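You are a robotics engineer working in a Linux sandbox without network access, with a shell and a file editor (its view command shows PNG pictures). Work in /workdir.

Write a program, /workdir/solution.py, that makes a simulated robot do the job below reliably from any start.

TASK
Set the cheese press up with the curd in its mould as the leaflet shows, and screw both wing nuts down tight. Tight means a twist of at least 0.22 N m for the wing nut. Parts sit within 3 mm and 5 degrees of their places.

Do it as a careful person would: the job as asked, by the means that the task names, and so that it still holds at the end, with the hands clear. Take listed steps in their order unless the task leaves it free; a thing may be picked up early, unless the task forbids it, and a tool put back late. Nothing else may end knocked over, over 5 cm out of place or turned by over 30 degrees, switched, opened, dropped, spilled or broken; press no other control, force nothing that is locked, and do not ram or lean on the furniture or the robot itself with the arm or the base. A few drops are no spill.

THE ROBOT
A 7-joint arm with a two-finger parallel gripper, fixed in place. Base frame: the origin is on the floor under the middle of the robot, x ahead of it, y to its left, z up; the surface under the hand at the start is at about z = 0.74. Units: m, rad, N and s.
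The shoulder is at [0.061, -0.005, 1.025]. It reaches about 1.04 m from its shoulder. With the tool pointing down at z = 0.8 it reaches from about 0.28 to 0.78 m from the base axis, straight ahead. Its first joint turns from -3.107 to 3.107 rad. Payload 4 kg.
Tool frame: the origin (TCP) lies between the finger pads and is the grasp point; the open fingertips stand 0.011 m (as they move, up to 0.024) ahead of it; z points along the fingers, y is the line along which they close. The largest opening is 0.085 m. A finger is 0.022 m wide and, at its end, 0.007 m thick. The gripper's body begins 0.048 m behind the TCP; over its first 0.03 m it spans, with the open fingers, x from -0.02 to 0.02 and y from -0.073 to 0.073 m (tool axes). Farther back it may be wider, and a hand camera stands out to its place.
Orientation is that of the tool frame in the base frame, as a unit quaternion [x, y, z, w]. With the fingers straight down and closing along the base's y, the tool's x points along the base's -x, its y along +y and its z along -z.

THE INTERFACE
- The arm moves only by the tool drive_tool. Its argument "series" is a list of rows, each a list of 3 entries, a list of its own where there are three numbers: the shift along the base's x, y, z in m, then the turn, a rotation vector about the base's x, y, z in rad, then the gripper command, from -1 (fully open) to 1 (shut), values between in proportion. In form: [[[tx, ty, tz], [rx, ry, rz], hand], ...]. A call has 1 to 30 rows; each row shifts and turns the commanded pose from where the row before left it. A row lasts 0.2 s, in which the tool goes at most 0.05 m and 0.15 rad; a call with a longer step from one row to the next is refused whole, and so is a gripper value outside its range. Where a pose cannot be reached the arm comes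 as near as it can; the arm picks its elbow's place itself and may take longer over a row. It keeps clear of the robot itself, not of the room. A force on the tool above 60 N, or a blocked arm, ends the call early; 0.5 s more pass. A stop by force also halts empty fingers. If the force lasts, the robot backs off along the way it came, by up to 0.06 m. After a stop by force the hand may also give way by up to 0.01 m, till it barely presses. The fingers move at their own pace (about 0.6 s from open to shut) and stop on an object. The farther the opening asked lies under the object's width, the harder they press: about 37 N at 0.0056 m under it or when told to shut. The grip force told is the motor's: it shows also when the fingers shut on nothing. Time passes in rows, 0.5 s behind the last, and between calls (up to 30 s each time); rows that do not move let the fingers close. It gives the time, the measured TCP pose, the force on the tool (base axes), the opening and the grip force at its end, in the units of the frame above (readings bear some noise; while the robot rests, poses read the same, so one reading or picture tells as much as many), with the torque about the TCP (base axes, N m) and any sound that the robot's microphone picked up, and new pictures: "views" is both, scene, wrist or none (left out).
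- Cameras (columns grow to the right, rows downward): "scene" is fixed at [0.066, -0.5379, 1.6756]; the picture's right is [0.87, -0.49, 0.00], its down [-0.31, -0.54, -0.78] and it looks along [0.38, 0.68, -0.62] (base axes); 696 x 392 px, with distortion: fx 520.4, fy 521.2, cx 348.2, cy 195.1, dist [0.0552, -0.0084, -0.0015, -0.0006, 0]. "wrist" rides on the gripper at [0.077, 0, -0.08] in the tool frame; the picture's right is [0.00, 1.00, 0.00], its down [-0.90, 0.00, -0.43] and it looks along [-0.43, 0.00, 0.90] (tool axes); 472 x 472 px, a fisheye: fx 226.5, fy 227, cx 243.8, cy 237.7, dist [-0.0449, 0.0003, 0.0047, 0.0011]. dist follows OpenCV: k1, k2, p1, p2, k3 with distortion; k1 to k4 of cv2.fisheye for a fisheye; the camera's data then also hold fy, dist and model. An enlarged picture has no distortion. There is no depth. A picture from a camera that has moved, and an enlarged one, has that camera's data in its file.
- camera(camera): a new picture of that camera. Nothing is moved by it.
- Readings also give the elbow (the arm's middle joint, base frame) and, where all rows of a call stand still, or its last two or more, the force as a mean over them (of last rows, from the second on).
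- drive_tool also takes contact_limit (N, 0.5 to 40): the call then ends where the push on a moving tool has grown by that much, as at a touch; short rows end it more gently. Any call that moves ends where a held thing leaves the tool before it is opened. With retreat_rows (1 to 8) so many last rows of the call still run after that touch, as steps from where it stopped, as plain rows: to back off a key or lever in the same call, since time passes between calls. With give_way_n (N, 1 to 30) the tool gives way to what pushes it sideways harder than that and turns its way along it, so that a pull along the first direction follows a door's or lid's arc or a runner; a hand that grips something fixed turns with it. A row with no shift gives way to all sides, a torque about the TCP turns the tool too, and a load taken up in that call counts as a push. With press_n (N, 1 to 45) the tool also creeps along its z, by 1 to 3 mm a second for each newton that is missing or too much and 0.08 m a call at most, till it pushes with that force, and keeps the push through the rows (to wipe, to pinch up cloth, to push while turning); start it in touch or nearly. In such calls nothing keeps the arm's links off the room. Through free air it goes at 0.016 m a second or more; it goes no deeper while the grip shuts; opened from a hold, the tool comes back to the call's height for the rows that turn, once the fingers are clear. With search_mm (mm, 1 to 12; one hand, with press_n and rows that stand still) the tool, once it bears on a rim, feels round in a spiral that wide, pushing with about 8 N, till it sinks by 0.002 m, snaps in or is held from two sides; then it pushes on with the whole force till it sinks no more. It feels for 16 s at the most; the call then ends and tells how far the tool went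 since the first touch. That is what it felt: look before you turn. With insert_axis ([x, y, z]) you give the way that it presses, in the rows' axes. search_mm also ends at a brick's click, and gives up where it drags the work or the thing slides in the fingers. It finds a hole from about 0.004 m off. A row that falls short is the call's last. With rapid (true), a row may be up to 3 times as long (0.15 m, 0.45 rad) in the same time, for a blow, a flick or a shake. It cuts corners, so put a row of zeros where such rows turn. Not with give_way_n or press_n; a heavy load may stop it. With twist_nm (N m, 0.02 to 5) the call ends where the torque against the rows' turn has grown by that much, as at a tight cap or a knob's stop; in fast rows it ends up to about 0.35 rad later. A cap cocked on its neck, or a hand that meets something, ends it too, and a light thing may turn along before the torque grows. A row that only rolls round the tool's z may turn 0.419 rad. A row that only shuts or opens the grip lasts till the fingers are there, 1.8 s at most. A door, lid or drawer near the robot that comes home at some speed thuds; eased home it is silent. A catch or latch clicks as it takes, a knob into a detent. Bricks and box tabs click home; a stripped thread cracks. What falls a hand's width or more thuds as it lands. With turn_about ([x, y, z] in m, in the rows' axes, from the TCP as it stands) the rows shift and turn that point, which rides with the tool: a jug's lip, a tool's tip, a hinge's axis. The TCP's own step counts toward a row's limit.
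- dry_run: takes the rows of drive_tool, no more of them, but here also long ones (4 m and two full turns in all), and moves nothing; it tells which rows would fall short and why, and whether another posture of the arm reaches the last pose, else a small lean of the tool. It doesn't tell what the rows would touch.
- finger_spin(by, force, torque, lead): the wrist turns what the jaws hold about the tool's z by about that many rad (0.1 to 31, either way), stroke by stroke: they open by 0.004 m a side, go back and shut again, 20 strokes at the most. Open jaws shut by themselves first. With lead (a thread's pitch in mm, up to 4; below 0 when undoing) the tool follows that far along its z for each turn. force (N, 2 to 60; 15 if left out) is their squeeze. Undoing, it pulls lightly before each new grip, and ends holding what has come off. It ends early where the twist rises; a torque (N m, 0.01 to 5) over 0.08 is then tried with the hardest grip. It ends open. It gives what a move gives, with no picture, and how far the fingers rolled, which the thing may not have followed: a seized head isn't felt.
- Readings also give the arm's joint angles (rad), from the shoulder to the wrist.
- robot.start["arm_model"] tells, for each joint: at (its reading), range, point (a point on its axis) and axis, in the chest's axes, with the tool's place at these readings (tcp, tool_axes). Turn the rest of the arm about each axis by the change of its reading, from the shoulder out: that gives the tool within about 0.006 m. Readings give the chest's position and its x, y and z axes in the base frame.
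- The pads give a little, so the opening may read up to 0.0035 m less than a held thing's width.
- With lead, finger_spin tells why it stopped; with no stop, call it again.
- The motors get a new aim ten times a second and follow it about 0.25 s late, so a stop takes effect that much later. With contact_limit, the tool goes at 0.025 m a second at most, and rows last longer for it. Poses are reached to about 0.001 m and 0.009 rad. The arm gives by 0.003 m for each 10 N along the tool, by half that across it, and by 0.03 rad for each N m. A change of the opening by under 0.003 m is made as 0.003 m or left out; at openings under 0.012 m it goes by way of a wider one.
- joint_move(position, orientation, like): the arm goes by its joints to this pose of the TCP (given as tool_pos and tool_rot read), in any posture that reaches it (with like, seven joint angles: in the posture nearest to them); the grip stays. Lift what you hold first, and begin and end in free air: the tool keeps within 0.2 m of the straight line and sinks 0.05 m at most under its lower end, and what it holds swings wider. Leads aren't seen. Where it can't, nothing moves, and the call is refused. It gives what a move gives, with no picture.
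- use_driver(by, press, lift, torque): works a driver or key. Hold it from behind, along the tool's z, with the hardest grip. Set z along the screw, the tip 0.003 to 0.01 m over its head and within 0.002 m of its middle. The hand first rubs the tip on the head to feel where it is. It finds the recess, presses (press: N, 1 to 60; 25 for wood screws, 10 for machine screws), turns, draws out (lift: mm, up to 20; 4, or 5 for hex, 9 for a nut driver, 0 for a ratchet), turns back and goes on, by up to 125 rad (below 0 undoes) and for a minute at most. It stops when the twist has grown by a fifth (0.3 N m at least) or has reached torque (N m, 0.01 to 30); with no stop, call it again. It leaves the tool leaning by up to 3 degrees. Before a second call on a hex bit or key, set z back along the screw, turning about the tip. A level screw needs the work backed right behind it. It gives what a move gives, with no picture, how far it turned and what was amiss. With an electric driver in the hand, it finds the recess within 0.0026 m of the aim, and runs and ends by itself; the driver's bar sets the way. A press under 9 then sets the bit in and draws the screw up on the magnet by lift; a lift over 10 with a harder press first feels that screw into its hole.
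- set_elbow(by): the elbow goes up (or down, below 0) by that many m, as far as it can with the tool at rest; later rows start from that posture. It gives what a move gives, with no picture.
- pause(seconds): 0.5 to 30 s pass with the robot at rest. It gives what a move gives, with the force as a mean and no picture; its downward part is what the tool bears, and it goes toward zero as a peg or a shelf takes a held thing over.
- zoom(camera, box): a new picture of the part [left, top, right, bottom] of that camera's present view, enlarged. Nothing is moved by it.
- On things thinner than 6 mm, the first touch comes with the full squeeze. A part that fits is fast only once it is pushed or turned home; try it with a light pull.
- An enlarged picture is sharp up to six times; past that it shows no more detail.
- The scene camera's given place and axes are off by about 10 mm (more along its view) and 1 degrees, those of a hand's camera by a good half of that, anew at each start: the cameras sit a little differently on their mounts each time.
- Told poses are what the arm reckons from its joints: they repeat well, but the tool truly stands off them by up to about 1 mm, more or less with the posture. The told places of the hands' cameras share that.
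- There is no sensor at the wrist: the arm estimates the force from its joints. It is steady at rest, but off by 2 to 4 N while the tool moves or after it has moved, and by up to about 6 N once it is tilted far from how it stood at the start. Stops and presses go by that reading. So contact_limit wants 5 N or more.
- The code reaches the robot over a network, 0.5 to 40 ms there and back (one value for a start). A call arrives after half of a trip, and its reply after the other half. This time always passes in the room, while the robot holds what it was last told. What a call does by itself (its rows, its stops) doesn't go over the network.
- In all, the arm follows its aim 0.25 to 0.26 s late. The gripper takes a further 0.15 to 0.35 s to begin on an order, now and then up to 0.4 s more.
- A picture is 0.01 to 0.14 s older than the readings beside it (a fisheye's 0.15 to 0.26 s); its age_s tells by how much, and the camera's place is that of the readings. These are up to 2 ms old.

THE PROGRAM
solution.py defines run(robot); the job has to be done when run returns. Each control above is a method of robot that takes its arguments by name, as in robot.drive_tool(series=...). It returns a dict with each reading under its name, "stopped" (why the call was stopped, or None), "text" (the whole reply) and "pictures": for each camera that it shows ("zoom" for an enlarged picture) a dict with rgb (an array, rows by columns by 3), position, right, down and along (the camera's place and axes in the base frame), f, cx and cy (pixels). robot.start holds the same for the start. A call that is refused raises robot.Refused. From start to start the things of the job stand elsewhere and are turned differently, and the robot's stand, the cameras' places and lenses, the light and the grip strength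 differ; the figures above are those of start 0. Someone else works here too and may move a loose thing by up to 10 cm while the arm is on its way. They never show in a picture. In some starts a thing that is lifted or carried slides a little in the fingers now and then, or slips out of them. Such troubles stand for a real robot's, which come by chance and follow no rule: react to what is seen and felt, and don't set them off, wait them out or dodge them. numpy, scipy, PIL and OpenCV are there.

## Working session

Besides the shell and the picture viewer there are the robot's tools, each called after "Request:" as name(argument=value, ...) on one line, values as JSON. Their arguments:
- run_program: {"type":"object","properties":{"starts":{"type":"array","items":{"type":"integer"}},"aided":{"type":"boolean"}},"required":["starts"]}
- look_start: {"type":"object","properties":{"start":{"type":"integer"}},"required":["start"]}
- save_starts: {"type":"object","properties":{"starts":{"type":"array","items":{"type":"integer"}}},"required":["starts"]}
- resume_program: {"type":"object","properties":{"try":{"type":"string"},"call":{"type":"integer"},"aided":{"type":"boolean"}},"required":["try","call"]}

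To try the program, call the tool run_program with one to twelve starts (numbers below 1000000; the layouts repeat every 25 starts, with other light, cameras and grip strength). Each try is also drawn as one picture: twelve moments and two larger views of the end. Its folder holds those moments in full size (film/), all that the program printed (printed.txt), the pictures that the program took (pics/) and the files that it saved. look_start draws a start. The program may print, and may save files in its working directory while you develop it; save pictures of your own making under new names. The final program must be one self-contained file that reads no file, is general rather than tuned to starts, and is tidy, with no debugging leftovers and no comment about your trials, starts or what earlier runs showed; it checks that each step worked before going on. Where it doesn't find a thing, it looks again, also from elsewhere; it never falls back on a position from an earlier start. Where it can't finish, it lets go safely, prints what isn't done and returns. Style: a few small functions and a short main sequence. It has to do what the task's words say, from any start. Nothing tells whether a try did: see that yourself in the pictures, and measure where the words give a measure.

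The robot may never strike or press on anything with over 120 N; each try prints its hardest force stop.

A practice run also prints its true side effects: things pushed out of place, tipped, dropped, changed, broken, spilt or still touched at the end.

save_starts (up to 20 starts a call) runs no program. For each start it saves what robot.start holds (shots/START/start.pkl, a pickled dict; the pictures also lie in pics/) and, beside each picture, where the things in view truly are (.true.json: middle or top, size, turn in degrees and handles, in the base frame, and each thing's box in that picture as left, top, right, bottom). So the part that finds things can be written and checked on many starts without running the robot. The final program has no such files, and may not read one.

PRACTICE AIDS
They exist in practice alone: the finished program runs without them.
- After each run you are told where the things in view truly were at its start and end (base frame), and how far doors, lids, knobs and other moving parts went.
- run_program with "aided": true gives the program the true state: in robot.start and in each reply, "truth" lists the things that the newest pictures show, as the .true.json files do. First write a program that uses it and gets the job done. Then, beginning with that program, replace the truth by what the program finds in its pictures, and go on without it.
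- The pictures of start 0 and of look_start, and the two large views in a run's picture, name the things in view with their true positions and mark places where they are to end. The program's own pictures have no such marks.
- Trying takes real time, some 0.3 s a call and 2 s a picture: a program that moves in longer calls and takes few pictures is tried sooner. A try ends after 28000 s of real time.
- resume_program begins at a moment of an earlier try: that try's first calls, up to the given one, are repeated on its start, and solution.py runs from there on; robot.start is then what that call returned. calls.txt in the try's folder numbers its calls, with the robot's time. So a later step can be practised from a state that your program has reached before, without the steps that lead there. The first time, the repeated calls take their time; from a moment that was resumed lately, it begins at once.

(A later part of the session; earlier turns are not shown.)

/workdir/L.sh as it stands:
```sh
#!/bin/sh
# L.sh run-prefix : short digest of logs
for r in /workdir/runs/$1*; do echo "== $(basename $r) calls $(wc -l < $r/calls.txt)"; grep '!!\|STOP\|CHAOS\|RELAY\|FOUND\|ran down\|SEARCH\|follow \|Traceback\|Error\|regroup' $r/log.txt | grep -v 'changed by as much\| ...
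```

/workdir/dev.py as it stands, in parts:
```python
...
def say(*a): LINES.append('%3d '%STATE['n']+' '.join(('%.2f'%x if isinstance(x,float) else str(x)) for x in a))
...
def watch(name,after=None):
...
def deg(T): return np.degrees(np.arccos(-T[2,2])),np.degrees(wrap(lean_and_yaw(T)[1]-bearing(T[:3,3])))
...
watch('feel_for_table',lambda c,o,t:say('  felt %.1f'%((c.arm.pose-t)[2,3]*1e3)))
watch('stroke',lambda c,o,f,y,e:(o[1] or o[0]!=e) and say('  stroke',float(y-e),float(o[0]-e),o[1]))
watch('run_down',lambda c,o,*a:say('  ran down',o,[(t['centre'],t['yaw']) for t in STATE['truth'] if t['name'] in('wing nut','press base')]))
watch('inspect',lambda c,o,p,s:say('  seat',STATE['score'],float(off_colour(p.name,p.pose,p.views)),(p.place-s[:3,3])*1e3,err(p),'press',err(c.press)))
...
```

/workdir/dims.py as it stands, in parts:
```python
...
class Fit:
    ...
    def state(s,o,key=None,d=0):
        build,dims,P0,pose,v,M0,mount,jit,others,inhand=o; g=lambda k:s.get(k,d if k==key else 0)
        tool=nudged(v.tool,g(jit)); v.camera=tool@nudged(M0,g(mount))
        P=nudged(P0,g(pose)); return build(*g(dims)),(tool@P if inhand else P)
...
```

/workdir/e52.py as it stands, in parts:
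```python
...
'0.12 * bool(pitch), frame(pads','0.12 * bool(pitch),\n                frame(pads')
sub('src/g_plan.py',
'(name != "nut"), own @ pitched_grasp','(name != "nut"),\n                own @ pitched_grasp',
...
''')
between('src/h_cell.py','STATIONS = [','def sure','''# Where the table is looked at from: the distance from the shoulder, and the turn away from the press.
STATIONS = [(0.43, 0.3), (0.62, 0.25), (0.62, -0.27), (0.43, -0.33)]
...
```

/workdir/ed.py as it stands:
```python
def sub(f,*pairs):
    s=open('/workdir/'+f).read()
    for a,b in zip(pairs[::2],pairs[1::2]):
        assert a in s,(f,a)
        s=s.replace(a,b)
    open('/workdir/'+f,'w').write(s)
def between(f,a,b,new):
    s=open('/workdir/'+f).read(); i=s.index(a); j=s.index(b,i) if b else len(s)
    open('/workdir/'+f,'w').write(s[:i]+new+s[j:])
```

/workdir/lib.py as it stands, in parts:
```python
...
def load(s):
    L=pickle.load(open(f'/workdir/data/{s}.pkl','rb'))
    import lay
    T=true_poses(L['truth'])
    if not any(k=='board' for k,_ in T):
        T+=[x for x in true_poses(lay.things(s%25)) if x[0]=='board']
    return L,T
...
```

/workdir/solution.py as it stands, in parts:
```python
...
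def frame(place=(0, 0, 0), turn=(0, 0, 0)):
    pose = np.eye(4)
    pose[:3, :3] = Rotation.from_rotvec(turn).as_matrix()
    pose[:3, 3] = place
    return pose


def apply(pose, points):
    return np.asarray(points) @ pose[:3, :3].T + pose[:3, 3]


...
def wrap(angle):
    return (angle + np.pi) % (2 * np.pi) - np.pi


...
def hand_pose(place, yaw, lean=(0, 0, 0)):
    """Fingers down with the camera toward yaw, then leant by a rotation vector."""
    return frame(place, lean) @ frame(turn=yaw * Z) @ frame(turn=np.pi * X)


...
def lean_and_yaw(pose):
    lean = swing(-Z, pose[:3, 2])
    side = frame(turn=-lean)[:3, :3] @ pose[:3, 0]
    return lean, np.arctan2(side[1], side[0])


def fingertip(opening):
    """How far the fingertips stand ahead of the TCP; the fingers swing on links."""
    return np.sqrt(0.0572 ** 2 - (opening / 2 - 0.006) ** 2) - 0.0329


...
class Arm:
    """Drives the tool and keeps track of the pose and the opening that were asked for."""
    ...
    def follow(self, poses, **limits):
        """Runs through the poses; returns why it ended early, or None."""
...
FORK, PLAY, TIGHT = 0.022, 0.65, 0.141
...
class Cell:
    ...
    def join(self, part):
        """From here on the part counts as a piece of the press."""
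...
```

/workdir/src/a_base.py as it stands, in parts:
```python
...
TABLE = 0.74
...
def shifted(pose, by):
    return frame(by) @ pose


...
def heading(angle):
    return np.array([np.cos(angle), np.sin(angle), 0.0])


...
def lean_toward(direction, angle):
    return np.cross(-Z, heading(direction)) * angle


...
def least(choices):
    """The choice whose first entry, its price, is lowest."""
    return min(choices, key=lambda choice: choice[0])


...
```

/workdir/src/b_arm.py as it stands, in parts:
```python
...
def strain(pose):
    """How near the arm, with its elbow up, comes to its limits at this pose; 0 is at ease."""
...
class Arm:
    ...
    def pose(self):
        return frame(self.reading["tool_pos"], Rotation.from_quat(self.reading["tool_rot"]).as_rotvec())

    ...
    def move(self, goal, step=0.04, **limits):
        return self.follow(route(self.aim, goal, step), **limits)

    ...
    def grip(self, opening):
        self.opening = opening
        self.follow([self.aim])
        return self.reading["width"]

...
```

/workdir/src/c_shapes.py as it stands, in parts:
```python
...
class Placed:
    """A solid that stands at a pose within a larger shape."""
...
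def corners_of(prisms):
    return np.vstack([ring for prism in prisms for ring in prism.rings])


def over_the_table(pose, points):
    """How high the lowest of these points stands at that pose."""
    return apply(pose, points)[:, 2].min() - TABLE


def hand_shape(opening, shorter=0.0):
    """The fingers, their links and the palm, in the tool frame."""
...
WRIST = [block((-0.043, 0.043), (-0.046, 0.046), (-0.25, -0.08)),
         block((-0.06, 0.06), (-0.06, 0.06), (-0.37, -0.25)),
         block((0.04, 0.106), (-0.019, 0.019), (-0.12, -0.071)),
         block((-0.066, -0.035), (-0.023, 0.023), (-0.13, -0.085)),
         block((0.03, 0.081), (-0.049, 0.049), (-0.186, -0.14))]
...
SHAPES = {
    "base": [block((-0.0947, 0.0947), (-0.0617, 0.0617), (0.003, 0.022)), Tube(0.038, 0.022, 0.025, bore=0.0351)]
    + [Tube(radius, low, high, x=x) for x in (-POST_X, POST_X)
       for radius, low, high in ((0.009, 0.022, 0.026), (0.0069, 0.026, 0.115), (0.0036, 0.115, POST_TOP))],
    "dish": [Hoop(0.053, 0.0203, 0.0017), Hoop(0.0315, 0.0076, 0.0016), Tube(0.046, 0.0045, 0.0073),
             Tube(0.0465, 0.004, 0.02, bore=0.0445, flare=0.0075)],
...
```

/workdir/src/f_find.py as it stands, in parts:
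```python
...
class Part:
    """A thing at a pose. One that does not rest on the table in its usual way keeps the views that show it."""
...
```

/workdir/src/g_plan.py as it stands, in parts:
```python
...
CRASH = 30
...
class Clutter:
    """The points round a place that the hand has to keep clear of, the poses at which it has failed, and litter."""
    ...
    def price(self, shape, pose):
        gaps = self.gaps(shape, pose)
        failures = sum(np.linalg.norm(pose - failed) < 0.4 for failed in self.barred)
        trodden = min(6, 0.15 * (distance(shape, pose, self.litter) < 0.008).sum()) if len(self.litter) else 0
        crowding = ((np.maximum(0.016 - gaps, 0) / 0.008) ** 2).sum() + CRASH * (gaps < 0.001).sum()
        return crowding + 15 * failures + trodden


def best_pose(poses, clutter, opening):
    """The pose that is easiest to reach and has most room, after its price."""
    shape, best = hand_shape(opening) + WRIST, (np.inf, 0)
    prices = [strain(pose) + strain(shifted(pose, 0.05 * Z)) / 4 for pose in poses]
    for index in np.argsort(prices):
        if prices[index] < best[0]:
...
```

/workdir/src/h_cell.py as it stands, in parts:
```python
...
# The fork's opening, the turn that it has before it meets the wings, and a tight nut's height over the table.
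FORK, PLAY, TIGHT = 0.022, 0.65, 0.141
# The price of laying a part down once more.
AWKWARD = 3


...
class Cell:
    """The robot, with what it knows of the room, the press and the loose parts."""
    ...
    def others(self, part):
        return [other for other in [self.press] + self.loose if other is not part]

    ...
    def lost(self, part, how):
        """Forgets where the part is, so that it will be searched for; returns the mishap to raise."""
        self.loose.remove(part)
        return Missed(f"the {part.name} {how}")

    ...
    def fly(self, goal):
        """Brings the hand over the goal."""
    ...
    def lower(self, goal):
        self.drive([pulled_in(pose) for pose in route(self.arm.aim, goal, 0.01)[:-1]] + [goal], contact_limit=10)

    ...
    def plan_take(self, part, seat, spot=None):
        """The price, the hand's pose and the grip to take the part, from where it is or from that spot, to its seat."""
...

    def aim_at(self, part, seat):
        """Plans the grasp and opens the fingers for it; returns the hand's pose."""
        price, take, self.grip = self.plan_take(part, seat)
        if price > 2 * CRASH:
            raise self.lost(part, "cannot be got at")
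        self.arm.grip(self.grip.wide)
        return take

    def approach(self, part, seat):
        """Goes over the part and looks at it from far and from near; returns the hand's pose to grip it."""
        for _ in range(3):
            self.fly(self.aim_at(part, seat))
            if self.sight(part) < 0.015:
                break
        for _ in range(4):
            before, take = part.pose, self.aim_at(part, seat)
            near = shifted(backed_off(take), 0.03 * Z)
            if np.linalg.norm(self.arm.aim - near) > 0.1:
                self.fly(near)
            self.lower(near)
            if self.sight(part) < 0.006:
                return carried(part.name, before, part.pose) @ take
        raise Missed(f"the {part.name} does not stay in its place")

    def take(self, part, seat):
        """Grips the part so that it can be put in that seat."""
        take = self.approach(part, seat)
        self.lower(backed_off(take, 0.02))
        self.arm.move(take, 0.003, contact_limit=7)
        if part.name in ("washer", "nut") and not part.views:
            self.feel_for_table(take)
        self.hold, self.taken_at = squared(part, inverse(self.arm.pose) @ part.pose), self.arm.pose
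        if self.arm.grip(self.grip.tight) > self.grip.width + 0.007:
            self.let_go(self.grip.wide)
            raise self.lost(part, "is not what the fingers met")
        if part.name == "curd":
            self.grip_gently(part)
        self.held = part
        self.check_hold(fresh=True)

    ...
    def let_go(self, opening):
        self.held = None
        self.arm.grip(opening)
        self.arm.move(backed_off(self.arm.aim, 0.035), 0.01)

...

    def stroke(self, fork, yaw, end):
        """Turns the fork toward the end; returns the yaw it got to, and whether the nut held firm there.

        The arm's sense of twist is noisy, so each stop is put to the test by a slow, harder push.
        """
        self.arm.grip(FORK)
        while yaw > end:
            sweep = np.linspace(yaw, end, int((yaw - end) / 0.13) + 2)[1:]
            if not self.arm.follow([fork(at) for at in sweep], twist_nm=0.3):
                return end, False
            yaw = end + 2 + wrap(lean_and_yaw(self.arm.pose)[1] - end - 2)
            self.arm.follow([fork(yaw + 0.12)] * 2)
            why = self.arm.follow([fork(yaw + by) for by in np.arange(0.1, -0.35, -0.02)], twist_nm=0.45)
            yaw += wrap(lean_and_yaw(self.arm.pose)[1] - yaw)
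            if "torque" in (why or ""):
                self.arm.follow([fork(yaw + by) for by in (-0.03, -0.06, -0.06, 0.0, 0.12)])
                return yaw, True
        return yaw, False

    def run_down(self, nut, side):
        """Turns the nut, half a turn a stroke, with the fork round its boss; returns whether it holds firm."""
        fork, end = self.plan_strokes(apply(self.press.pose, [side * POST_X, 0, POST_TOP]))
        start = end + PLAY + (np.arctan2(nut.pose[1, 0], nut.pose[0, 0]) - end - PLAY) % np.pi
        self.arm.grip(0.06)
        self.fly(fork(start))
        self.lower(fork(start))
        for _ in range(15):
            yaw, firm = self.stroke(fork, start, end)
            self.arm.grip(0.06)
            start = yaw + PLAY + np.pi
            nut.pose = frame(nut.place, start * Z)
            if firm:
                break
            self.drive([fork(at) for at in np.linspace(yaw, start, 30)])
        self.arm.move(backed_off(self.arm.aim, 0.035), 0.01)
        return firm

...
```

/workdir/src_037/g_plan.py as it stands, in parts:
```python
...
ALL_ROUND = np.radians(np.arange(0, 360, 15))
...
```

```bash
cd /workdir && for r in 039_start55 038_start37 043_start84 046_start128 043_start82; do echo $r; grep 'torque grew\|held thing\|stroke \|ran down' runs/$r/log.txt | sed 's/STOP drive_tool stopped in//; s/ by the amount asked; the commanded pose is now the measured one//; s/ the tool; the commanded pose is now the measured one//' | awk '{$1=$1};1' | cut -c1-150 | tail -22; done; sed -n '895,945p' runs/046_start128/calls.txt | awk '{printf "%s:%s ", $1, $2}'
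```

```text
039_start55
395 row 25: the torque grew [-1.1, -0.2, -1.2] [-0.03, -0.13, 0.07]
397 row 13: the torque grew [-0.7, -0.2, -0.6] [-0.06, -0.01, 0.58]
398 row 5: the held thing left [0.7, 1.2, -1.9] [-0.24, 0.03, -0.06]
398 stroke 3.79 0.79 True
400 ran down True [([0.552, 0.416, 0.816], -86.0), ([0.557, 0.344, 0.9], -147.0), ([0.406, 0.124, 0.748], 167.0)]
499 row 19: the torque grew [-1.0, 1.5, -0.6] [-0.08, -0.08, 0.26]
501 row 12: the torque grew [-2.6, 1.4, 0.1] [-0.01, -0.17, 0.67]
502 row 3: the held thing left [-0.5, 3.8, -1.1] [-0.14, -0.09, 0.34]
502 stroke 3.79 1.45 True
504 ran down True [([0.552, 0.416, 0.816], -86.0), ([0.557, 0.344, 0.892], -169.0), ([0.548, 0.488, 0.9], 77.0)]
038_start37
403 row 26: the torque grew [-1.0, -0.8, 2.6] [-0.18, -0.12, -0.14]
405 row 11: the torque grew [-1.0, -0.9, 2.7] [0.0, -0.11, -0.14]
406 row 5: the held thing left [-0.9, -1.7, 1.1] [-0.05, -0.1, -0.16]
406 stroke 3.79 0.54 True
408 ran down True [([0.552, 0.41, 0.816], 168.0), ([0.622, 0.395, 0.9], -176.0), ([0.466, 0.119, 0.748], -138.0)]
507 row 26: the torque grew [-1.3, -0.5, 1.6] [-0.12, -0.09, -0.32]
509 row 11: the torque grew [-1.5, 0.8, 3.0] [-0.21, -0.31, -0.11]
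510 row 5: the held thing left [0.2, 0.1, 1.8] [-0.15, 0.1, -0.42]
510 stroke 3.79 0.65 True
512 ran down True [([0.552, 0.41, 0.816], 168.0), ([0.622, 0.395, 0.892], 175.0), ([0.481, 0.424, 0.9], -146.0)]
043_start84
153 row 6: the held thing left [0.3, -0.3, 0.3] [-0.02, -0.02, 0.06]
183 row 6: the held thing left [0.4, -0.2, -1.1] [-0.11, 0.05, -0.05]
475 row 30: the torque grew [0.5, -1.5, 0.0] [0.22, -0.01, 0.07]
477 row 12: the torque grew [-0.1, -1.4, -0.8] [0.22, -0.2, 0.3]
478 row 5: the held thing left [-0.3, 0.2, -1.2] [-0.05, -0.05, 0.11]
478 stroke 3.79 0.11 True
480 ran down True [([0.312, -0.576, 0.816], 180.0), ([0.384, -0.577, 0.9], 75.0), ([0.071, -0.384, 0.748], -19.0)]
502 row 13: the held thing left [-4.0, -0.2, -1.3] [0.11, -0.65, -0.29]
543 row 6: the held thing left [-1.6, 0.0, -1.4] [0.04, -0.21, -0.06]
700 row 4: the held thing left [1.9, -1.5, -1.2] [-0.07, 0.16, -0.02]
781 row 25: the held thing left [0.2, -0.5, -0.9] [0.05, 0.01, 0.19]
922 row 24: the torque grew [-0.7, 0.1, -0.9] [0.0, -0.08, 0.27]
923 row 2: the held thing left [0.6, -0.3, -0.2] [0.01, 0.02, 0.15]
924 row 12: the torque grew [-1.3, -0.5, 1.0] [0.09, -0.18, 0.43]
925 row 5: the held thing left [0.0, -0.8, -0.4] [0.2, -0.04, 0.14]
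925 stroke 3.79 0.83 True
927 ran down True [([0.312, -0.576, 0.816], 180.0), ([0.384, -0.577, 0.892], 62.0), ([0.24, -0.576, 0.9], -75.0)]
046_start128
62 row 5: the held thing left [-0.5, 1.5, -0.8] [-0.29, -0.04, -0.11]
247 row 5: the held thing left [-1.7, 1.8, -0.8] [-0.31, -0.3, -0.03]
291 row 9: the held thing left [-0.6, 1.0, 0.1] [-0.2, 0.0, 0.02]
545 row 3: the held thing left [-2.2, 1.0, -1.1] [-0.08, -0.14, -0.11]
732 row 5: the held thing left [-2.4, 0.6, 2.4] [-0.09, -0.04, 0.03]
945 row 23: the torque grew [-1.3, 0.2, 1.0] [-0.25, -0.12, -0.05]
947 row 21: the torque grew [-1.8, 0.2, 0.9] [-0.11, -0.44, 0.15]
948 row 5: the held thing left [-2.5, 0.5, 1.5] [-0.12, -0.31, -0.01]
948 stroke 3.79 0.78 True
950 ran down True [([0.538, 0.273, 0.816], -95.0), ([0.351, 0.237, 0.748], -151.0), ([0.532, 0.201, 0.9], -154.0)]
1121 row 24: the torque grew [-1.2, 1.0, 0.6] [-0.13, -0.22, 0.08]
1122 row 2: the held thing left [-0.8, -0.4, 0.7] [-0.11, -0.12, -0.01]
1123 row 8: the torque grew [-0.4, 1.0, 0.3] [-0.27, -0.11, 0.24]
1124 row 5: the held thing left [-1.7, -0.4, 0.8] [-0.24, -0.21, -0.05]
1124 stroke 3.79 0.82 True
1126 ran down True [([0.538, 0.273, 0.816], -95.0), ([0.544, 0.344, 0.9], 25.0), ([0.532, 0.201, 0.892], -170.0)]
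043_start82
124 row 1: the held thing left [0.7, 1.7, 1.7] [-0.27, 0.19, 0.19]
500 row 23: the torque grew [0.3, 0.2, 0.4] [0.17, 0.35, 0.57]
501 row 2: the held thing left [-1.0, 0.3, -0.5] [0.07, -0.02, 0.12]
502 row 15: the torque grew [-0.8, -0.9, 1.4] [0.13, 0.13, 0.68]
503 row 3: the held thing left [-0.2, -0.2, 0.3] [0.1, -0.01, 0.18]
503 stroke 3.79 0.90 True
505 ran down True [([0.585, 0.269, 0.816], -87.0), ([0.405, 0.287, 0.748], 30.0), ([0.588, 0.197, 0.9], -163.0)]
558 row 17: the torque grew [0.5, 0.0, 0.4] [-0.11, 0.14, 0.26]
601 row 22: the torque grew [-0.5, -0.8, 0.6] [0.15, 0.01, 0.15]
603 row 11: the torque grew [-0.1, 0.6, -0.2] [0.15, -0.07, 0.4]
604 stroke 3.79 1.05 True
606 ran down True [([0.585, 0.268, 0.816], -88.0), ([0.582, 0.34, 0.9], -148.0), ([0.588, 0.196, 0.892], -180.0)]
895:1836.3 896:1837.8 897:1841.2 898:1842.5 899:1849.1 900:1850.4 901:1857.8 902:1858.9 903:1865.5 904:1866.8 905:1873.3 906:1874.5 907:1881.0 908:1882.2 909:1889.5 910:1890.9 911:1897.4 912:1898.6 913:1905.1 914:1906.4 915:1913.0 916:1914.5 917:1921.1 918:1922.4 919:1929.0 920:1930.3 921:1938.1 922:1939.2 923:1945.9 924:1947.2 925:1953.8 926:1955.2 927:1961.7 928:1963.0 929:1970.8 930:1972.0 931:1978.6 932:1980.0 933:1990.1 934:1991.3 935:1998.0 936:1999.3 937:2006.2 938:2007.6 939:2014.2 940:2015.6 941:2022.1 942:2023.5 943:2030.0 944:2031.3 945:2038.6 
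```

```bash
cd /workdir && sed -n '392,396p' runs/039_start55/calls.txt; cat > /tmp/probe.py <<'EOF'
def run(robot):
    arm=Arm(robot); arm.opening=FORK; lean,yaw=lean_and_yaw(arm.pose); boss=apply(arm.pose,(fingertip(FORK)-.007)*Z)
    fork=lambda y: hand_pose(boss,y,lean)@frame((0.007 - fingertip(FORK)) * Z)
    out=[]; by=0; after=0
    while by<4.1 and after<6:
        step=.04 if by>2.1 else .125
        why=arm.follow([fork(yaw-by-k*step) for k in (1,2,3)]); by+=3*step; r=arm.reading; lag=wrap(lean_and_yaw(arm.pose)[1]-yaw+by)
        s='%.2f lag %.3f tz %.2f g %.1f w %.1f f %s %s'%(by,lag,r['wrist_torque'][2],r['gripper_force'],r['width']*1e3,r['wrist_force'],(why or '')[17:40])
        after+=bool(after or r['gripper_force']>8)
        if by>2.4:
            T=robot.camera(camera='wrist')['truth']; s+=str([(t['centre'][:2],t['yaw']) for t in T if t['name'] in('wing nut','press base') and t['centre'][2]>.8])
        out.append(s)
    open('probe.txt','w').write('\n'.join(out))
EOF
cat src/[a-y]_*.py /tmp/probe.py > solution.py
```

```text
392 780.4 s drive_tool
393 787.0 s drive_tool
394 788.3 s drive_tool
395 793.7 s drive_tool
396 795.2 s drive_tool
```

Request:
resume_program(try="039_start55", call=394, aided=true)

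```text
start 55: the program ran to its end; ended at 808 s after 27 calls; force stops 0; side effects: press nut0 is still touched; picture: runs/048_start55/film.png
truly, at the start (base frame, m): press base middle [0.552, 0.416, 0.816], turned -86.0 degrees; whey dish middle [0.594, 0.608, 0.751], turned -101.0 degrees; cheese mould middle [0.48, 0.621, 0.77], turned 95.0 degrees; curd middle [0.402, 0.345, 0.759], turned 0.0 degrees; follower disc middle [0.636, 0.208, 0.758], turned -91.0 degrees; pusher block middle [0.446, 0.181, 0.758], turned 60.0 degrees; press bar middle [0.47, 0.261, 0.749], turned -173.0 degrees; thick washer middle [0.419, 0.474, 0.744], turned -128.0 degrees; thick washer middle [0.609, 0.281, 0.744], turned 127.0 degrees; wing nut middle [0.368, 0.181, 0.748], turned 87.0 degrees; wing nut middle [0.406, 0.124, 0.748], turned 167.0 degrees; tea towel middle [0.52, -0.007, 0.76], its own corners [[0.36, -0.019, 0.741], [0.51, -0.069, 0.741], [0.615, 0.078, 0.741], [0.563, 0.039, 0.768]], 20% lying open; blue mailer left inner wall middle [0.459, -0.203, 0.741], turned to -0.0 degrees (shut 90.0, open 0.0)
truly, at the end (base frame, m): press base middle [0.564, 0.421, 0.816], turned -98.0 degrees; whey dish middle [0.565, 0.422, 0.773], turned -168.0 degrees; cheese mould middle [0.564, 0.422, 0.799], turned -48.0 degrees; follower disc middle [0.564, 0.421, 0.825], turned -114.0 degrees; pusher block middle [0.565, 0.422, 0.837], turned -23.0 degrees; press bar middle [0.564, 0.422, 0.864], turned -98.0 degrees; thick washer middle [0.573, 0.492, 0.877], turned -45.0 degrees; thick washer middle [0.555, 0.35, 0.877], turned 118.0 degrees; wing nut middle [0.555, 0.35, 0.892], turned 161.0 degrees; wing nut middle [0.406, 0.124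, 0.748], turned 167.0 degrees; cheese press leaflet middle [0.797, 0.43, 0.873], turned -90.0 degrees; curd board middle [0.383, 0.6, 0.744], turned 90.0 degrees; tea towel middle [0.52, -0.007, 0.76], its own corners [[0.36, -0.019, 0.741], [0.51, -0.069, 0.741], [0.615, 0.078, 0.741], [0.563, 0.039, 0.768]], 20% lying open
truly, parts that move: blue mailer left inner wall turns from 90 (shut) to 0 (open) degrees: -0 at the start, -0 to -0 on the way, -0 at the end; blue mailer left wall top turns from 90 (shut) to 0 (open) degrees: -0 at the start, -0 to -0 on the way, -0 at the end
```

```bash
cd /workdir && cat $(ls -d runs/* | tail -1)/probe.txt
```

```text
0.38 lag 0.002 tz -0.06 g 0.0 w 22.1 f [2.0, 1.4, -0.5] 
0.75 lag -0.001 tz -0.02 g 0.8 w 22.3 f [1.0, 0.1, -0.2] 
1.12 lag 0.002 tz 0.02 g 0.2 w 22.3 f [-0.5, 0.7, -0.2] 
1.50 lag 0.004 tz -0.03 g 0.7 w 22.3 f [-0.2, -0.1, -0.7] 
1.88 lag -0.001 tz -0.10 g 1.1 w 22.3 f [-0.2, 0.2, -1.9] 
2.25 lag 0.005 tz -0.02 g 0.9 w 22.3 f [-1.5, 1.8, -0.4] 
2.37 lag 0.003 tz 0.02 g 0.6 w 22.3 f [-0.1, 0.9, -1.7] 
2.49 lag -0.001 tz -0.01 g 1.2 w 22.8 f [-0.3, 0.4, -0.3] [([0.552, 0.416], -86.0), ([0.557, 0.344], -142.0)]
2.61 lag 0.005 tz 0.15 g 2.4 w 23.7 f [0.9, 0.4, -1.6] [([0.552, 0.416], -86.0), ([0.557, 0.344], -147.0)]
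2.73 lag 0.004 tz 0.23 g 3.9 w 24.4 f [-1.1, 1.5, -1.2] [([0.552, 0.416], -86.0), ([0.557, 0.344], -153.0)]
2.85 lag 0.009 tz 0.32 g 5.2 w 25.3 f [1.0, 0.9, -1.8] [([0.552, 0.416], -86.0), ([0.557, 0.344], -158.0)]
2.97 lag 0.012 tz 0.56 g 19.7 w 25.5 f [0.0, 0.3, 0.0] [([0.552, 0.416], -86.0), ([0.557, 0.344], -164.0)]
3.09 lag 0.016 tz 0.83 g 19.5 w 25.5 f [0.2, -1.6, -0.5] [([0.552, 0.416], -86.0), ([0.557, 0.344], -171.0)]
3.21 lag 0.015 tz 0.84 g 19.4 w 25.5 f [-2.4, -2.1, 1.0] [([0.552, 0.416], -87.0), ([0.556, 0.344], -177.0)]
3.33 lag 0.014 tz 1.02 g 19.8 w 25.5 f [-2.8, -1.7, 1.8] [([0.552, 0.416], -87.0), ([0.555, 0.345], 176.0)]
3.45 lag 0.010 tz 0.91 g 19.8 w 26.0 f [-5.7, 2.0, 0.3] [([0.555, 0.418], -90.0), ([0.554, 0.346], 169.0)]
3.57 lag 0.002 tz 0.69 g 18.9 w 25.5 f [-4.2, 5.7, -0.4] [([0.564, 0.421], -98.0), ([0.555, 0.35], 161.0)]
```

```bash
cd /workdir; cat x_state.py state.py | cut -c1-260; grep -h 'plan .* price' runs/043*/log.txt runs/045*/log.txt runs/046_start12*/log.txt runs/046_start130/log.txt | awk '$5>12' | cut -c1-60 | head -20
```

```text
import base64,zlib,json
S=json.loads(zlib.decompress(base64.b64decode(b'eJyEvV3ObDuOtDeVD742Gvr/8VQMD8Ew4FtP3nxCZO59Ti2puu12edfLzFxaEhUkg8H/73/7f/+f/+f//t/+j//1f/6f6X/GKiXtWVNuq+be/vf/lf6nzdFma6nV2lMp/NNsSf+zex2z1fJ//e//C+Odc6mt9D1Sb2mFcV55T/uwvZf+bfIf7X96qXmU1Y71tM+r0/62ztly2m5dR95r

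def restore(robot):
    robot.start['pictures']=dict(robot.start.get('pictures') or {}); robot.start['pictures']['wrist']=robot.r.camera(camera='wrist')['pictures']['wrist']
    c=Cell(robot); STATE['cell']=c; c.room=np.array(S['room']).reshape(-1,3); c.eye.mount=np.array(S['mount']); c.press=Part('base',np.array(S['press']))
    for name,side in (('dish',0),('mould',0),('curd',0),('follower',0),('pusher',0),('bar',0),('washer',-1),('washer',1),('nut',-1)):
        if len(c.press.shape)<S['count']:
            c.centres[name]=np.zeros(3); c.press.shape=c.press.shape+[Placed(s,frame([side*POST_X,0,SEATS[name][0]])) for s in SHAPES[name]]
    c.loose=[Part(k,np.array(P)) for k,P in S['loose']]; c.arm.opening=robot.start['width']
    return c

"""python3 state.py run call > file : constants that restore a Cell at that moment"""
from lib import *
import base64,zlib
D=pickle.load(open(glob.glob(f'/workdir/runs/{sys.argv[1]}*/log.pkl')[0],'rb')); L=D['log']; n=int(sys.argv[2])
e=[x for x in L if x['n']>=n][0]
S=dict(room=D['room'].astype(np.float32).tolist(),mount=e['mount'].tolist(),press=e['press'][0].tolist(),count=e['press'][1],loose=[(k,P.tolist()) for k,P in e['loose']],held=e['held'] and (e['held'][0],e['held'][1].tolist()))
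lens={k:(v if k!='rgb' else None) for k,v in [x for x in L if 'dist' in x['pic'] and x['pic'].get('model')][0]['pic'].items()} if 0 else None
print('import base64,zlib,json\nS=json.loads(zlib.decompress(base64.b64decode(%r)))'%base64.b64encode(zlib.compress(__import__('json').dumps(S).encode())))
print('''
def restore(robot):
    robot.start['pictures']=dict(robot.start.get('pictures') or {}); robot.start['pictures']['wrist']=robot.r.camera(camera='wrist')['pictures']['wrist']
    c=Cell(robot); STATE['cell']=c; c.room=np.array(S['room']).reshape(-1,3); c.eye.mount=np.array(S['mount']); c.press=Part('base',np.array(S['press']))
    for name,side in (('dish',0),('mould',0),('curd',0),('follower',0),('pusher',0),('bar',0),('washer',-1),('washer',1),('nut',-1)):
        if len(c.press.shape)<S['count']:
            c.centres[name]=np.zeros(3); c.press.shape=c.press.shape+[Placed(s,frame([side*POST_X,0,SEATS[name][0]])) for s in SHAPES[name]]
    c.loose=[Part(k,np.array(P)) for k,P in S['loose']]; c.arm.opening=robot.start['width']
    return c
''')
351   plan nut price 40.28 take 20/-109 w 41
356   plan nut price 40.05 take 20/-109 w 41
 99   plan dish price 38.63 take 25/64 w 4
103   plan dish price 38.96 take 25/64 w 4
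310   plan pusher price 44.19 take 45/-129 w 40
314   plan pusher price 43.67 take 45/119 w 40
418   plan washer price 40.63 take 40/50 w 25
422   plan washer price 40.59 take 40/50 w 25
571   plan nut price 203.69 take 5/-41 w 41
596   plan nut price 203.69 take 4/-40 w 41
621   plan nut price 203.69 take 3/-40 w 41
724   plan nut price 36.85 take 6/118 w 41
728   plan nut price 27.78 take 19/117 w 41
 57   plan dish price 21.41 take 26/76 w 4
198   plan curd price 12.56 take 30/-154 w 47
 91   plan dish price 39.65 take 19/66 w 4
 95   plan dish price 39.93 take 20/62 w 4
901   plan nut price 43.67 take 14/-44 w 18
905   plan nut price 50.46 take 21/-133 w 41
943   plan nut price 43.63 take 16/-44 w 18
```

```bash
cd /workdir && cat > e53.py <<'EOF'
from ed import *
sub('src/g_plan.py','''        return crowding + 15 * failures + trodden
''','''        return crowding + 15 * failures + trodden

    def blocks(self, shape, pose):
        """Whether the hand would surely meet something at this pose, or has already done so."""
        gaps = self.gaps(shape, pose)
        met = any(np.linalg.norm((pose - failed) * [1, 1, 1, 15]) < 0.3 for failed in self.barred)
        return met or gaps[0] < -0.01 or gaps[1:].min() < -0.001
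''')
between('src/h_cell.py','    def aim_at(','    def approach','''    def drag(self, part):
        """Draws a part that is hemmed in out into the open, under the tips of the shut fingers."""
        def room_along(way):
            gaps = [cdist(points + share * way, clutter.points).min() for share in (0.2, 0.5, 1.0)]
            return sum(gaps) - 0.2 * cdist([middle + way], self.places + [self.press.place]).min()

        points, middle = apply(part.pose, part.points), apply(part.pose, part.middle)
        top, clutter = np.r_[middle[:2], points[:, 2].max() + 0.012], self.clutter(part, middle)
        way = max((0.05 * heading(angle) for angle in ALL_ROUND), key=room_along)
        price, start = best_pose([hand_pose(top, yaw, lean_toward(turn, lean)) @ frame(-fingertip(0) * Z)
                                  for lean in (0, 0.3, 0.6) for yaw in ALL_ROUND[::2] for turn in ALL_ROUND[::3]], clutter, 0)
        if price < 2 * CRASH:
            self.arm.grip(0.0)
            self.fly(start)
            self.lower(start)
            self.arm.move(shifted(start, middle - top), 0.002, contact_limit=5)
            self.arm.move(shifted(self.arm.aim, -0.0015 * Z))
            self.arm.move(shifted(self.arm.aim, way), 0.004, contact_limit=15)
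            self.let_go(0.0)

    def aim_at(self, part, seat):
        """Plans the grasp and opens the fingers for it; returns the hand's pose."""
        price, take, self.grip = self.plan_take(part, seat)
        if part.name != "curd" and over_the_table(part.pose, part.points) < 0.003:
            if take is None or self.clutter(part, part.place).blocks(hand_shape(self.grip.wide) + WRIST, take):
                self.drag(part)
                raise self.lost(part, "lay too close to something")
        if price > 2 * CRASH:
            raise self.lost(part, "cannot be got at")
        self.arm.grip(self.grip.wide)
        return take

''')
sub('src/h_cell.py','''        self.arm.move(take, 0.003, contact_limit=7)
''','''        if self.arm.move(take, 0.003, contact_limit=7) and np.linalg.norm((self.arm.pose - take)[:3, 3]) > 0.008:
            self.barred.append(take)
            self.let_go(self.grip.wide)
            raise self.lost(part, "is out of the fingers' reach")
''')
between('src/h_cell.py','    def stroke(','    def run_down','''    def stroke(self, fork, yaw, end):
        """Turns the fork toward the end; returns the yaw it got to, and whether the nut held firm there.

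        The arm's sense of twist is noisy, so the twist is told by how hard the wings press the fingers apart.
        """
        self.arm.grip(FORK)
        forces = [0.0]
        while (yaw > end or forces[-1] > FIRM) and len(forces) < 40:
            step = 0.03 if forces[-1] > 1.8 else min(0.125, (yaw - end) / 3 + 0.01)
            self.arm.follow([fork(yaw - rows * step) for rows in (1, 2, 3)], twist_nm=0.6)
            yaw += wrap(lean_and_yaw(self.arm.aim)[1] - yaw)
            forces.append(self.arm.reading["gripper_force"])
            if min(forces[-2:]) > FIRM:
                self.arm.follow([fork(yaw + by) for by in (0.04, 0.12)])
                return yaw, True
        return yaw, False

''')
sub('src/h_cell.py','''FORK, PLAY, TIGHT = 0.022, 0.65, 0.141
''','''FORK, PLAY, TIGHT = 0.022, 0.65, 0.141
# The wings bear on opposite edges of the 0.022 m wide fingers, so this force on them is a twist of 0.33 N m.
FIRM = 15
''')
sub('dev.py',"watch('run_down'","""_follow=Arm.follow
def follow(a,p,**k):
    o=_follow(a,p,**k)
    if 'twist_nm' in k: STATE.setdefault('tw',[]).append('%.1f/%.2f/%.0f'%(a.reading['gripper_force'],a.reading['wrist_torque'][2],a.reading['width']*1e3))
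    return o
Arm.follow=follow
watch('drag',lambda c,o,p:say('DRAG',p.name,p.place*1e3,'%.0f/%.0f'%deg(c.arm.aim)))
watch('run_down'""","(o[1] or o[0]!=e) and say('  stroke',float(y-e),float(o[0]-e),o[1]))","(lambda tw:(o[1] or len(tw)>13) and say('  stroke',float(y-e),float(o[0]-e),o[1],' '.join(tw)))(STATE.pop('tw',[])))")
EOF
python3 e53.py; sed -i "s/CHAOS\\\\|RELAY/CHAOS\\\\|DRAG\\\\|RELAY/" L.sh; cat > state.py <<'EOF'
"""python3 state.py run call > file : restores a Cell at that moment and goes on"""
from lib import *
import base64,zlib,json
D=pickle.load(open(glob.glob(f'/workdir/runs/{sys.argv[1]}*/log.pkl')[0],'rb')); L=D['log']; n=int(sys.argv[2])
e=[x for x in L if x['n']>=n][0]; first=[x for x in L if len(x['loose'])>8][0]
S=dict(room=D['room'].astype(np.float32).round(4).tolist(),offset=e['offset'].tolist(),press=e['press'][0].tolist(),joined=[(k,P.tolist()) for k,P in e['press'][2]],loose=[(k,P.tolist()) for k,P in e['loose']],
  places=[[*P[:2,3],TABLE] for k,P in first['loose'] if k in("dish", "mould", "follower", "pusher", "bar")])
print('import base64,zlib,json\nS=json.loads(zlib.decompress(base64.b64decode(%r)))'%base64.b64encode(zlib.compress(json.dumps(S).encode())))
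print('''
_ci=Cell.__init__
def _init(c,robot):
    robot.start['pictures']=dict(robot.start.get('pictures') or {}); robot.start['pictures']['wrist']=robot.r.camera(camera='wrist')['pictures']['wrist']
    _ci(c,robot); STATE['cell']=c; c.room=np.array(S['room']).reshape(-1,3); c.eye.offset=np.array(S['offset']); c.press=Part('base',np.array(S['press']))
    for name,P in S['joined']:
        c.centres[name]=np.array(P)[:3,3]; c.steps.pop(0); c.press.shape=c.press.shape+[Placed(s,np.array(P)) for s in SHAPES[name]]; STATE['joined'].append((name,np.array(P)))
    c.loose=[Part(k,np.array(P)) for k,P in S['loose']]; c.arm.opening=robot.start['width']; c.places=list(map(np.array,S['places']))
Cell.__init__=_init; Cell.survey=lambda c:None
''')
EOF
export OMP_NUM_THREADS=1; python3 state.py 046_start132 571 > /tmp/st.py && ./mk.sh /tmp/st.py; sed -n '568,572p' runs/046_start132/calls.txt
```

```text
568 1050.5 s zoom
569 1052.5 s drive_tool
570 1053.5 s pause
571 1053.5 s zoom
572 1085.4 s drive_tool
```

Request:
resume_program(try="046_start132", call=571, aided=true)

```text
start 132: the program ran to its end; ended at 2164 s after 384 calls; force stops 0; side effects: none; picture: runs/049_start132/film.png
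truly, at the start (base frame, m): press base middle [0.585, 0.269, 0.816], turned -87.0 degrees; whey dish middle [0.595, 0.48, 0.751], turned -101.0 degrees; cheese mould middle [0.455, 0.545, 0.77], turned -12.0 degrees; curd middle [0.439, 0.459, 0.764], turned 48.0 degrees; follower disc middle [0.608, 0.076, 0.758], turned -169.0 degrees; pusher block middle [0.632, -0.007, 0.758], turned -140.0 degrees; press bar middle [0.398, 0.298, 0.749], turned -61.0 degrees; thick washer middle [0.433, 0.094, 0.744], turned -145.0 degrees; thick washer middle [0.454, 0.036, 0.744], turned -26.0 degrees; wing nut middle [0.495, 0.121, 0.748], turned -165.0 degrees; wing nut middle [0.535, 0.044, 0.748], turned -70.0 degrees; curd board middle [0.383, 0.45, 0.744], turned 90.0 degrees
truly, at the end (base frame, m): press base middle [0.585, 0.269, 0.816], turned -87.0 degrees; whey dish middle [0.584, 0.269, 0.773], turned -159.0 degrees; cheese mould middle [0.584, 0.269, 0.799], turned 112.0 degrees; follower disc middle [0.583, 0.269, 0.825], turned 118.0 degrees; pusher block middle [0.584, 0.269, 0.837], turned 147.0 degrees; press bar middle [0.584, 0.268, 0.864], turned 93.0 degrees; thick washer middle [0.588, 0.197, 0.877], turned 153.0 degrees; thick washer middle [0.582, 0.341, 0.877], turned 33.0 degrees; wing nut middle [0.53, 0.142, 0.748], turned 85.0 degrees; wing nut middle [0.535, 0.044, 0.748], turned -70.0 degrees; tea towel middle [0.52, -0.157, 0.76], its own corners [[0.36, -0.169, 0.741], [0.51, -0.219, 0.741], [0.615, -0.072, 0.741], [0.563, -0.111, 0.768]], 20% lying open; cheese press leaflet middle [0.789, 0.268, 0.873], turned -89.0 degrees
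truly, parts that move: blue mailer left inner wall turns from 90 (shut) to 0 (open) degrees: -0 at the start, -0 to -0 on the way, -0 at the end; blue mailer left wall top turns from 90 (shut) to 0 (open) degrees: -0 at the start, -0 to -0 on the way, -0 at the end
the nut lay too close to something; trying again
the nut lay too close to something; trying again
the nut lay too close to something; trying again
the nut lay too close to something; trying again
the nut lay too close to something; trying again
the nut lay too close to something; trying again
the nut lay too close to something; trying again
the nut lay too close to something; trying again
the nut lay too close to something; trying again
the nut lay too close to something; trying again
the nut lay too close to something; trying again
the nut lay too close to something; trying again
Stopped: the same step failed again and again. Not done: nut, nut.
cpu 1323
```

```bash
cd /workdir && r=$(ls -d runs/* | tail -1); W=200 ./L.sh $(basename $r); grep 'stroke \|plan \|ran down' $r/log.txt | cut -c1-330
```

```text
== 049_start132 calls 955
 21 FOUND nut usual base 0.38 nut 0.66 fallen 0.67 (86 s) [521.5 141.8 748.7] err [0.8 0.  0.7] tilt 90/90
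 21   RELAY [39.8 29.8 74.9] up 0.0
 30 DRAG nut [521.5 141.8 748.7] 34/-158
 30 !! take the nut lay too close to something 0.33  [([0.532, 0.14, 0.748], 90), ([0.535, 0.044, 0.748], 90)]
 53 FOUND nut usual base 0.37 nut 0.66 fallen 0.66 (91 s) [521.6 141.9 748.6] err [1.  0.3 0.6] tilt 90/90
 53   RELAY [39.8 29.8 74.9] up 0.0
 62 DRAG nut [521.6 141.9 748.6] 34/-158
 62 !! take the nut lay too close to something 0.14  [([0.532, 0.14, 0.748], 90), ([0.535, 0.044, 0.748], 90)]
 85 FOUND nut usual base 0.37 nut 0.65 fallen 0.64 (80 s) [521.3 141.9 748.5] err [0.7 0.4 0.5] tilt 90/90
 85   RELAY [39.8 29.8 74.9] up 0.0
 94 DRAG nut [521.3 141.9 748.5] 35/-158
 94 !! take the nut lay too close to something 0.17  [([0.532, 0.14, 0.748], 90), ([0.535, 0.044, 0.748], 90)]
117 FOUND nut usual base 0.37 nut 0.66 fallen 0.66 (89 s) [520.7 142.3 748.7] err [ 0.1 -0.2  0.7] tilt 90/90
117   RELAY [39.8 29.8 74.9] up 0.0
126 DRAG nut [520.7 142.3 748.7] 34/-158
126 !! take the nut lay too close to something 0.18  [([0.532, 0.141, 0.748], 90), ([0.535, 0.044, 0.748], 90)]
149 FOUND nut usual base 0.38 nut 0.65 fallen 0.65 (82 s) [520.8 142.3 748.3] err [ 0.2 -0.1  0.3] tilt 90/90
149   RELAY [39.8 29.8 74.9] up 0.0
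158 DRAG nut [520.8 142.3 748.3] 34/-158
158 !! take the nut lay too close to something 0.35  [([0.532, 0.141, 0.748], 90), ([0.535, 0.044, 0.748], 90)]
181 FOUND nut usual base 0.37 nut 0.66 fallen 0.66 (78 s) [520.4 142.5 748.6] err [-0.2  0.2  0.7] tilt 90/90
181   RELAY [39.8 29.8 74.9] up 0.0
190 DRAG nut [520.4 142.5 748.6] 34/-158
190 !! take the nut lay too close to something 0.03  [([0.532, 0.141, 0.748], 90), ([0.535, 0.044, 0.748], 90)]
213 FOUND nut usual base 0.36 nut 0.66 fallen 0.66 (89 s) [520.1 142.7 748.5] err [0.5 0.5 0.5] tilt 90/90
213   RELAY [39.8 29.8 74.9] up 0.0
222 DRAG nut [520.1 142.7 748.5] 34/-158
222 !! take the nut lay too close to something 0.20  [([0.531, 0.141, 0.748], 90), ([0.535, 0.044, 0.748], 90)]
245 FOUND nut usual base 0.38 nut 0.64 fallen 0.64 (84 s) [519.9 142.9 748.6] err [ 0.4 -0.3  0.6] tilt 90/90
245   RELAY [39.8 29.8 74.9] up 0.0
254 DRAG nut [519.9 142.9 748.6] 34/-158
254 !! take the nut lay too close to something 0.37  [([0.531, 0.142, 0.748], 90), ([0.535, 0.044, 0.748], 90)]
277 FOUND nut usual base 0.37 nut 0.66 fallen 0.67 (92 s) [519.6 143.2 749. ] err [0.1 0.1 1. ] tilt 90/90
277   RELAY [39.8 29.8 74.9] up 0.0
286 DRAG nut [519.6 143.2 749. ] 34/-158
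286 !! take the nut lay too close to something 0.29  [([0.531, 0.142, 0.748], 90), ([0.535, 0.044, 0.748], 90)]
309 FOUND nut usual base 0.38 nut 0.65 fallen 0.65 (83 s) [519.8 143.1 748.7] err [0.3 0.  0.7] tilt 90/90
309   RELAY [39.8 29.8 74.9] up 0.0
318 DRAG nut [519.8 143.1 748.7] 34/-158
318 !! take the nut lay too close to something 0.43  [([0.531, 0.142, 0.748], 90), ([0.535, 0.044, 0.748], 90)]
341 FOUND nut usual base 0.36 nut 0.65 fallen 0.65 (76 s) [519.7 143.  748.8] err [0.2 0.1 0.8] tilt 90/90
341   RELAY [39.8 29.8 74.9] up 0.0
350 DRAG nut [519.7 143.  748.8] 34/-158
350 !! take the nut lay too close to something 0.23  [([0.531, 0.142, 0.748], 90), ([0.535, 0.044, 0.748], 90)]
373 FOUND nut usual base 0.37 nut 0.67 fallen 0.67 (91 s) [519.5 143.1 748.4] err [-0.   0.2  0.4] tilt 90/90
373   RELAY [39.8 29.8 74.9] up 0.0
382 DRAG nut [519.5 143.1 748.4] 34/-158
382 !! take the nut lay too close to something 0.28  [([0.531, 0.142, 0.748], 90), ([0.535, 0.044, 0.748], 90)]
 21   plan nut price 37.79 take 16/-25 w 41
 53   plan nut price 37.86 take 16/-25 w 41
 85   plan nut price 37.94 take 16/-24 w 41
117   plan nut price 37.57 take 16/-24 w 41
149   plan nut price 37.59 take 16/-24 w 41
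181   plan nut price 37.49 take 16/-23 w 41
213   plan nut price 37.18 take 16/-23 w 41
245   plan nut price 37.03 take 16/-22 w 41
277   plan nut price 36.89 take 16/-22 w 41
309   plan nut price 36.89 take 16/-22 w 41
341   plan nut price 36.83 take 16/-21 w 41
373   plan nut price 36.66 take 16/-21 w 41
```

```bash
cd /workdir && sed -n '1,14p' runs/049_start132/log.txt | sed 's/; the commanded pose[^[]*//' | cut -c1-200; sed -n '593,603p' runs/049_start132/calls.txt | tr '\n' ' '; ls runs/049_start132/film
```

```text
 21 FOUND nut usual base 0.38 nut 0.66 fallen 0.67 (86 s) [521.5 141.8 748.7] err [0.8 0.  0.7] tilt 90/90
 21 choose nut  err [0.8 0.  0.7] tilt 90/90
 21   RELAY [39.8 29.8 74.9] up 0.0
 21   plan nut price 37.79 take 16/-25 w 41
 26    STOP drive_tool stopped in row 8: the force on the tool changed by as much as was asked[2.0, 3.5, -0.9] [-0.35, 0.1, 0.2]
 30 DRAG nut [521.5 141.8 748.7] 34/-158
 30 !! take the nut lay too close to something 0.33  [([0.532, 0.14, 0.748], 90), ([0.535, 0.044, 0.748], 90)]
 53 FOUND nut usual base 0.37 nut 0.66 fallen 0.66 (91 s) [521.6 141.9 748.6] err [1.  0.3 0.6] tilt 90/90
 53 choose nut  err [1.  0.3 0.6] tilt 90/90
 53   RELAY [39.8 29.8 74.9] up 0.0
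 53   plan nut price 37.86 take 16/-25 w 41
 58    STOP drive_tool stopped in row 8: the force on the tool changed by as much as was asked[0.2, 4.1, -0.8] [-0.56, -0.02, -0.16]
 62 DRAG nut [521.6 141.9 748.6] 34/-158
 62 !! take the nut lay too close to something 0.14  [([0.532, 0.14, 0.748], 90), ([0.535, 0.044, 0.748], 90)]
593 1081.4 s zoom 594 1113.2 s drive_tool 595 1119.9 s drive_tool 596 1121.8 s drive_tool 597 1130.3 s drive_tool 598 1132.4 s drive_tool 599 1133.1 s drive_tool 600 1136.2 s drive_tool 601 1136.9 s drive_tool 602 1138.2 s drive_tool 603 1140.1 s drive_tool 00_0s.png
01_54s.png
02_116s.png
03_179s.png
04_278s.png
05_436s.png
06_673s.png
07_924s.png
08_1172s.png
09_1394s.png
10_1761s.png
11_2164s.png
```

```bash
cd /workdir && cat > e54.py <<'EOF'
from ed import *
between('src/h_cell.py','    def drag(','    def aim_at','''    def plan_push(self, part, direction):
        """The price, and the hand's first and last pose, for the shut fingers to push the part that way."""
        points, middle, way = apply(part.pose, part.points), apply(part.pose, part.middle), heading(direction)
        behind, fingers = middle + (((points - middle) @ way).min() - 0.017) * way, hand_shape(0.0)
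        leans = [0 * Z] + [lean_toward(turn, lean) for lean in (0.3, 0.6) for turn in ALL_ROUND[::3]]
        poses = [hand_pose(behind, direction + yaw, lean) @ frame(-fingertip(0.0) * Z)
                 for lean in leans for yaw in ALL_ROUND[::6]]
        poses = [shifted(pose, (0.002 - over_the_table(pose, corners_of(fingers))) * Z) for pose in poses]
        price, start = best_pose(poses, Clutter(self.room, self.others(None), middle, self.barred), 0.0)
        clutter, end = self.clutter(part, middle), shifted(start, 0.06 * way)
        gaps = [cdist(points + far * way, clutter.points).min() for far in (0, 0.015, 0.03, 0.05)]
        price += clutter.price(fingers + WRIST, end) + strain(end) + CRASH * (min(gaps) < min(gaps[0] - 0.001, 0.015))
        astray = cdist([middle + 0.05 * way], self.places + [self.press.place]).min()
        return price - 300 * min(gaps[-1], 0.08) + 30 * astray, start, end

    def push(self, part):
        """Pushes a part that is hemmed in out into the open."""
        price, start, end = least(self.plan_push(part, direction) for direction in ALL_ROUND)
        if price < CRASH:
            self.arm.grip(0.0)
            self.fly(start)
            self.lower(start)
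            self.arm.move(end, 0.004, contact_limit=7)
            self.arm.move(shifted(self.arm.aim, 0.1 * (start - end)[:3, 3]))
            self.let_go(0.0)

''')
sub('src/h_cell.py','self.drag(part)','self.push(part)','''part.name != "curd" and over_the_table''','over_the_table')
sub('dev.py',"watch('drag'","watch('push'")
EOF
python3 e54.py; export OMP_NUM_THREADS=1; cat t42.py | head -30 | cut -c1-250
```

```text
from lib import *
from ov2 import press_of
def cell_at(run,n):
    D=pickle.load(open(f'runs/{run}/log.pkl','rb')); L=D['log']; e=[x for x in L if x['n']<=n][-1]; nx=after(L,e)
    c=Cell.__new__(Cell); c.room=D['room']; c.press=press_of(e); c.loose=[Part(k,P) for k,P in nx['loose']]; c.barred=[]; c.centres={k:np.zeros(3) for k in SHAPES}
    first=[x for x in L if x['loose']][0]; c.places=[np.r_[P[:2,3],TABLE] for k,P in first['loose'] if k in("pusher","follower","bar","mould","dish")]
    return c,L,e
if __name__=='__main__':
    for run,n in (('044_start112',173),('044_start106',171),('044_start101',217),('044_start109',170),('043_start77',119)):
        c,L,e=cell_at(run,n); V=[view_of(x) for x in L if x['n']<=n][-7:]; k,W=e['press'][2][-1]
        under=copy(c.press); under.shape=c.press.shape[:-len(SHAPES[k])]
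        p=best_fit(SHAPES[k],[(0,c.press.pose@W)],V,ON_THE_PRESS,.002,[under]); print(run,k,agreement(SHAPES[k],p,V,[under]),sits(Part(k,p),c.seat(k)),(p-c.seat(k))[:3,3]*1e3,[(t['centre'],t['tilt']) for t in e['truth'] if NAMES.get(t['name'])==k])
    for run,n in (('044_start112',204),('044_start106',201)):
        c,L,e=cell_at(run,n); v=view_of(e); P=Part('curd',np.eye(4))
        for h in (e['held'][1],squared(P,e['held'][1])):
            p,s=in_fingers('curd',v.tool@h,[v],[c.press],(0,)); print(run,h[:3,3]*1e3,s,(apply(p,.019*Z)-[t['centre'] for t in e['truth'] if t['name']=='curd'][0])*1e3)
    c,L,e=cell_at('044_start109',447); part=Part('bar',frame([.631,-.51,.755],np.radians(98)*Z)@frame(turn=np.pi/2*X)@frame(-.009*Z),[1]); c.loose=[p for p in c.loose if p.name!='bar']+[part]
    t=time.process_time(); spot=c.better_spot(part,c.seat('bar')); print(spot,time.process_time()-t)
    price,take,grip=c.plan_take(part,spot); print(price,take,c.plan_put(part,inverse(part.pose)@take,grip,spot))
```

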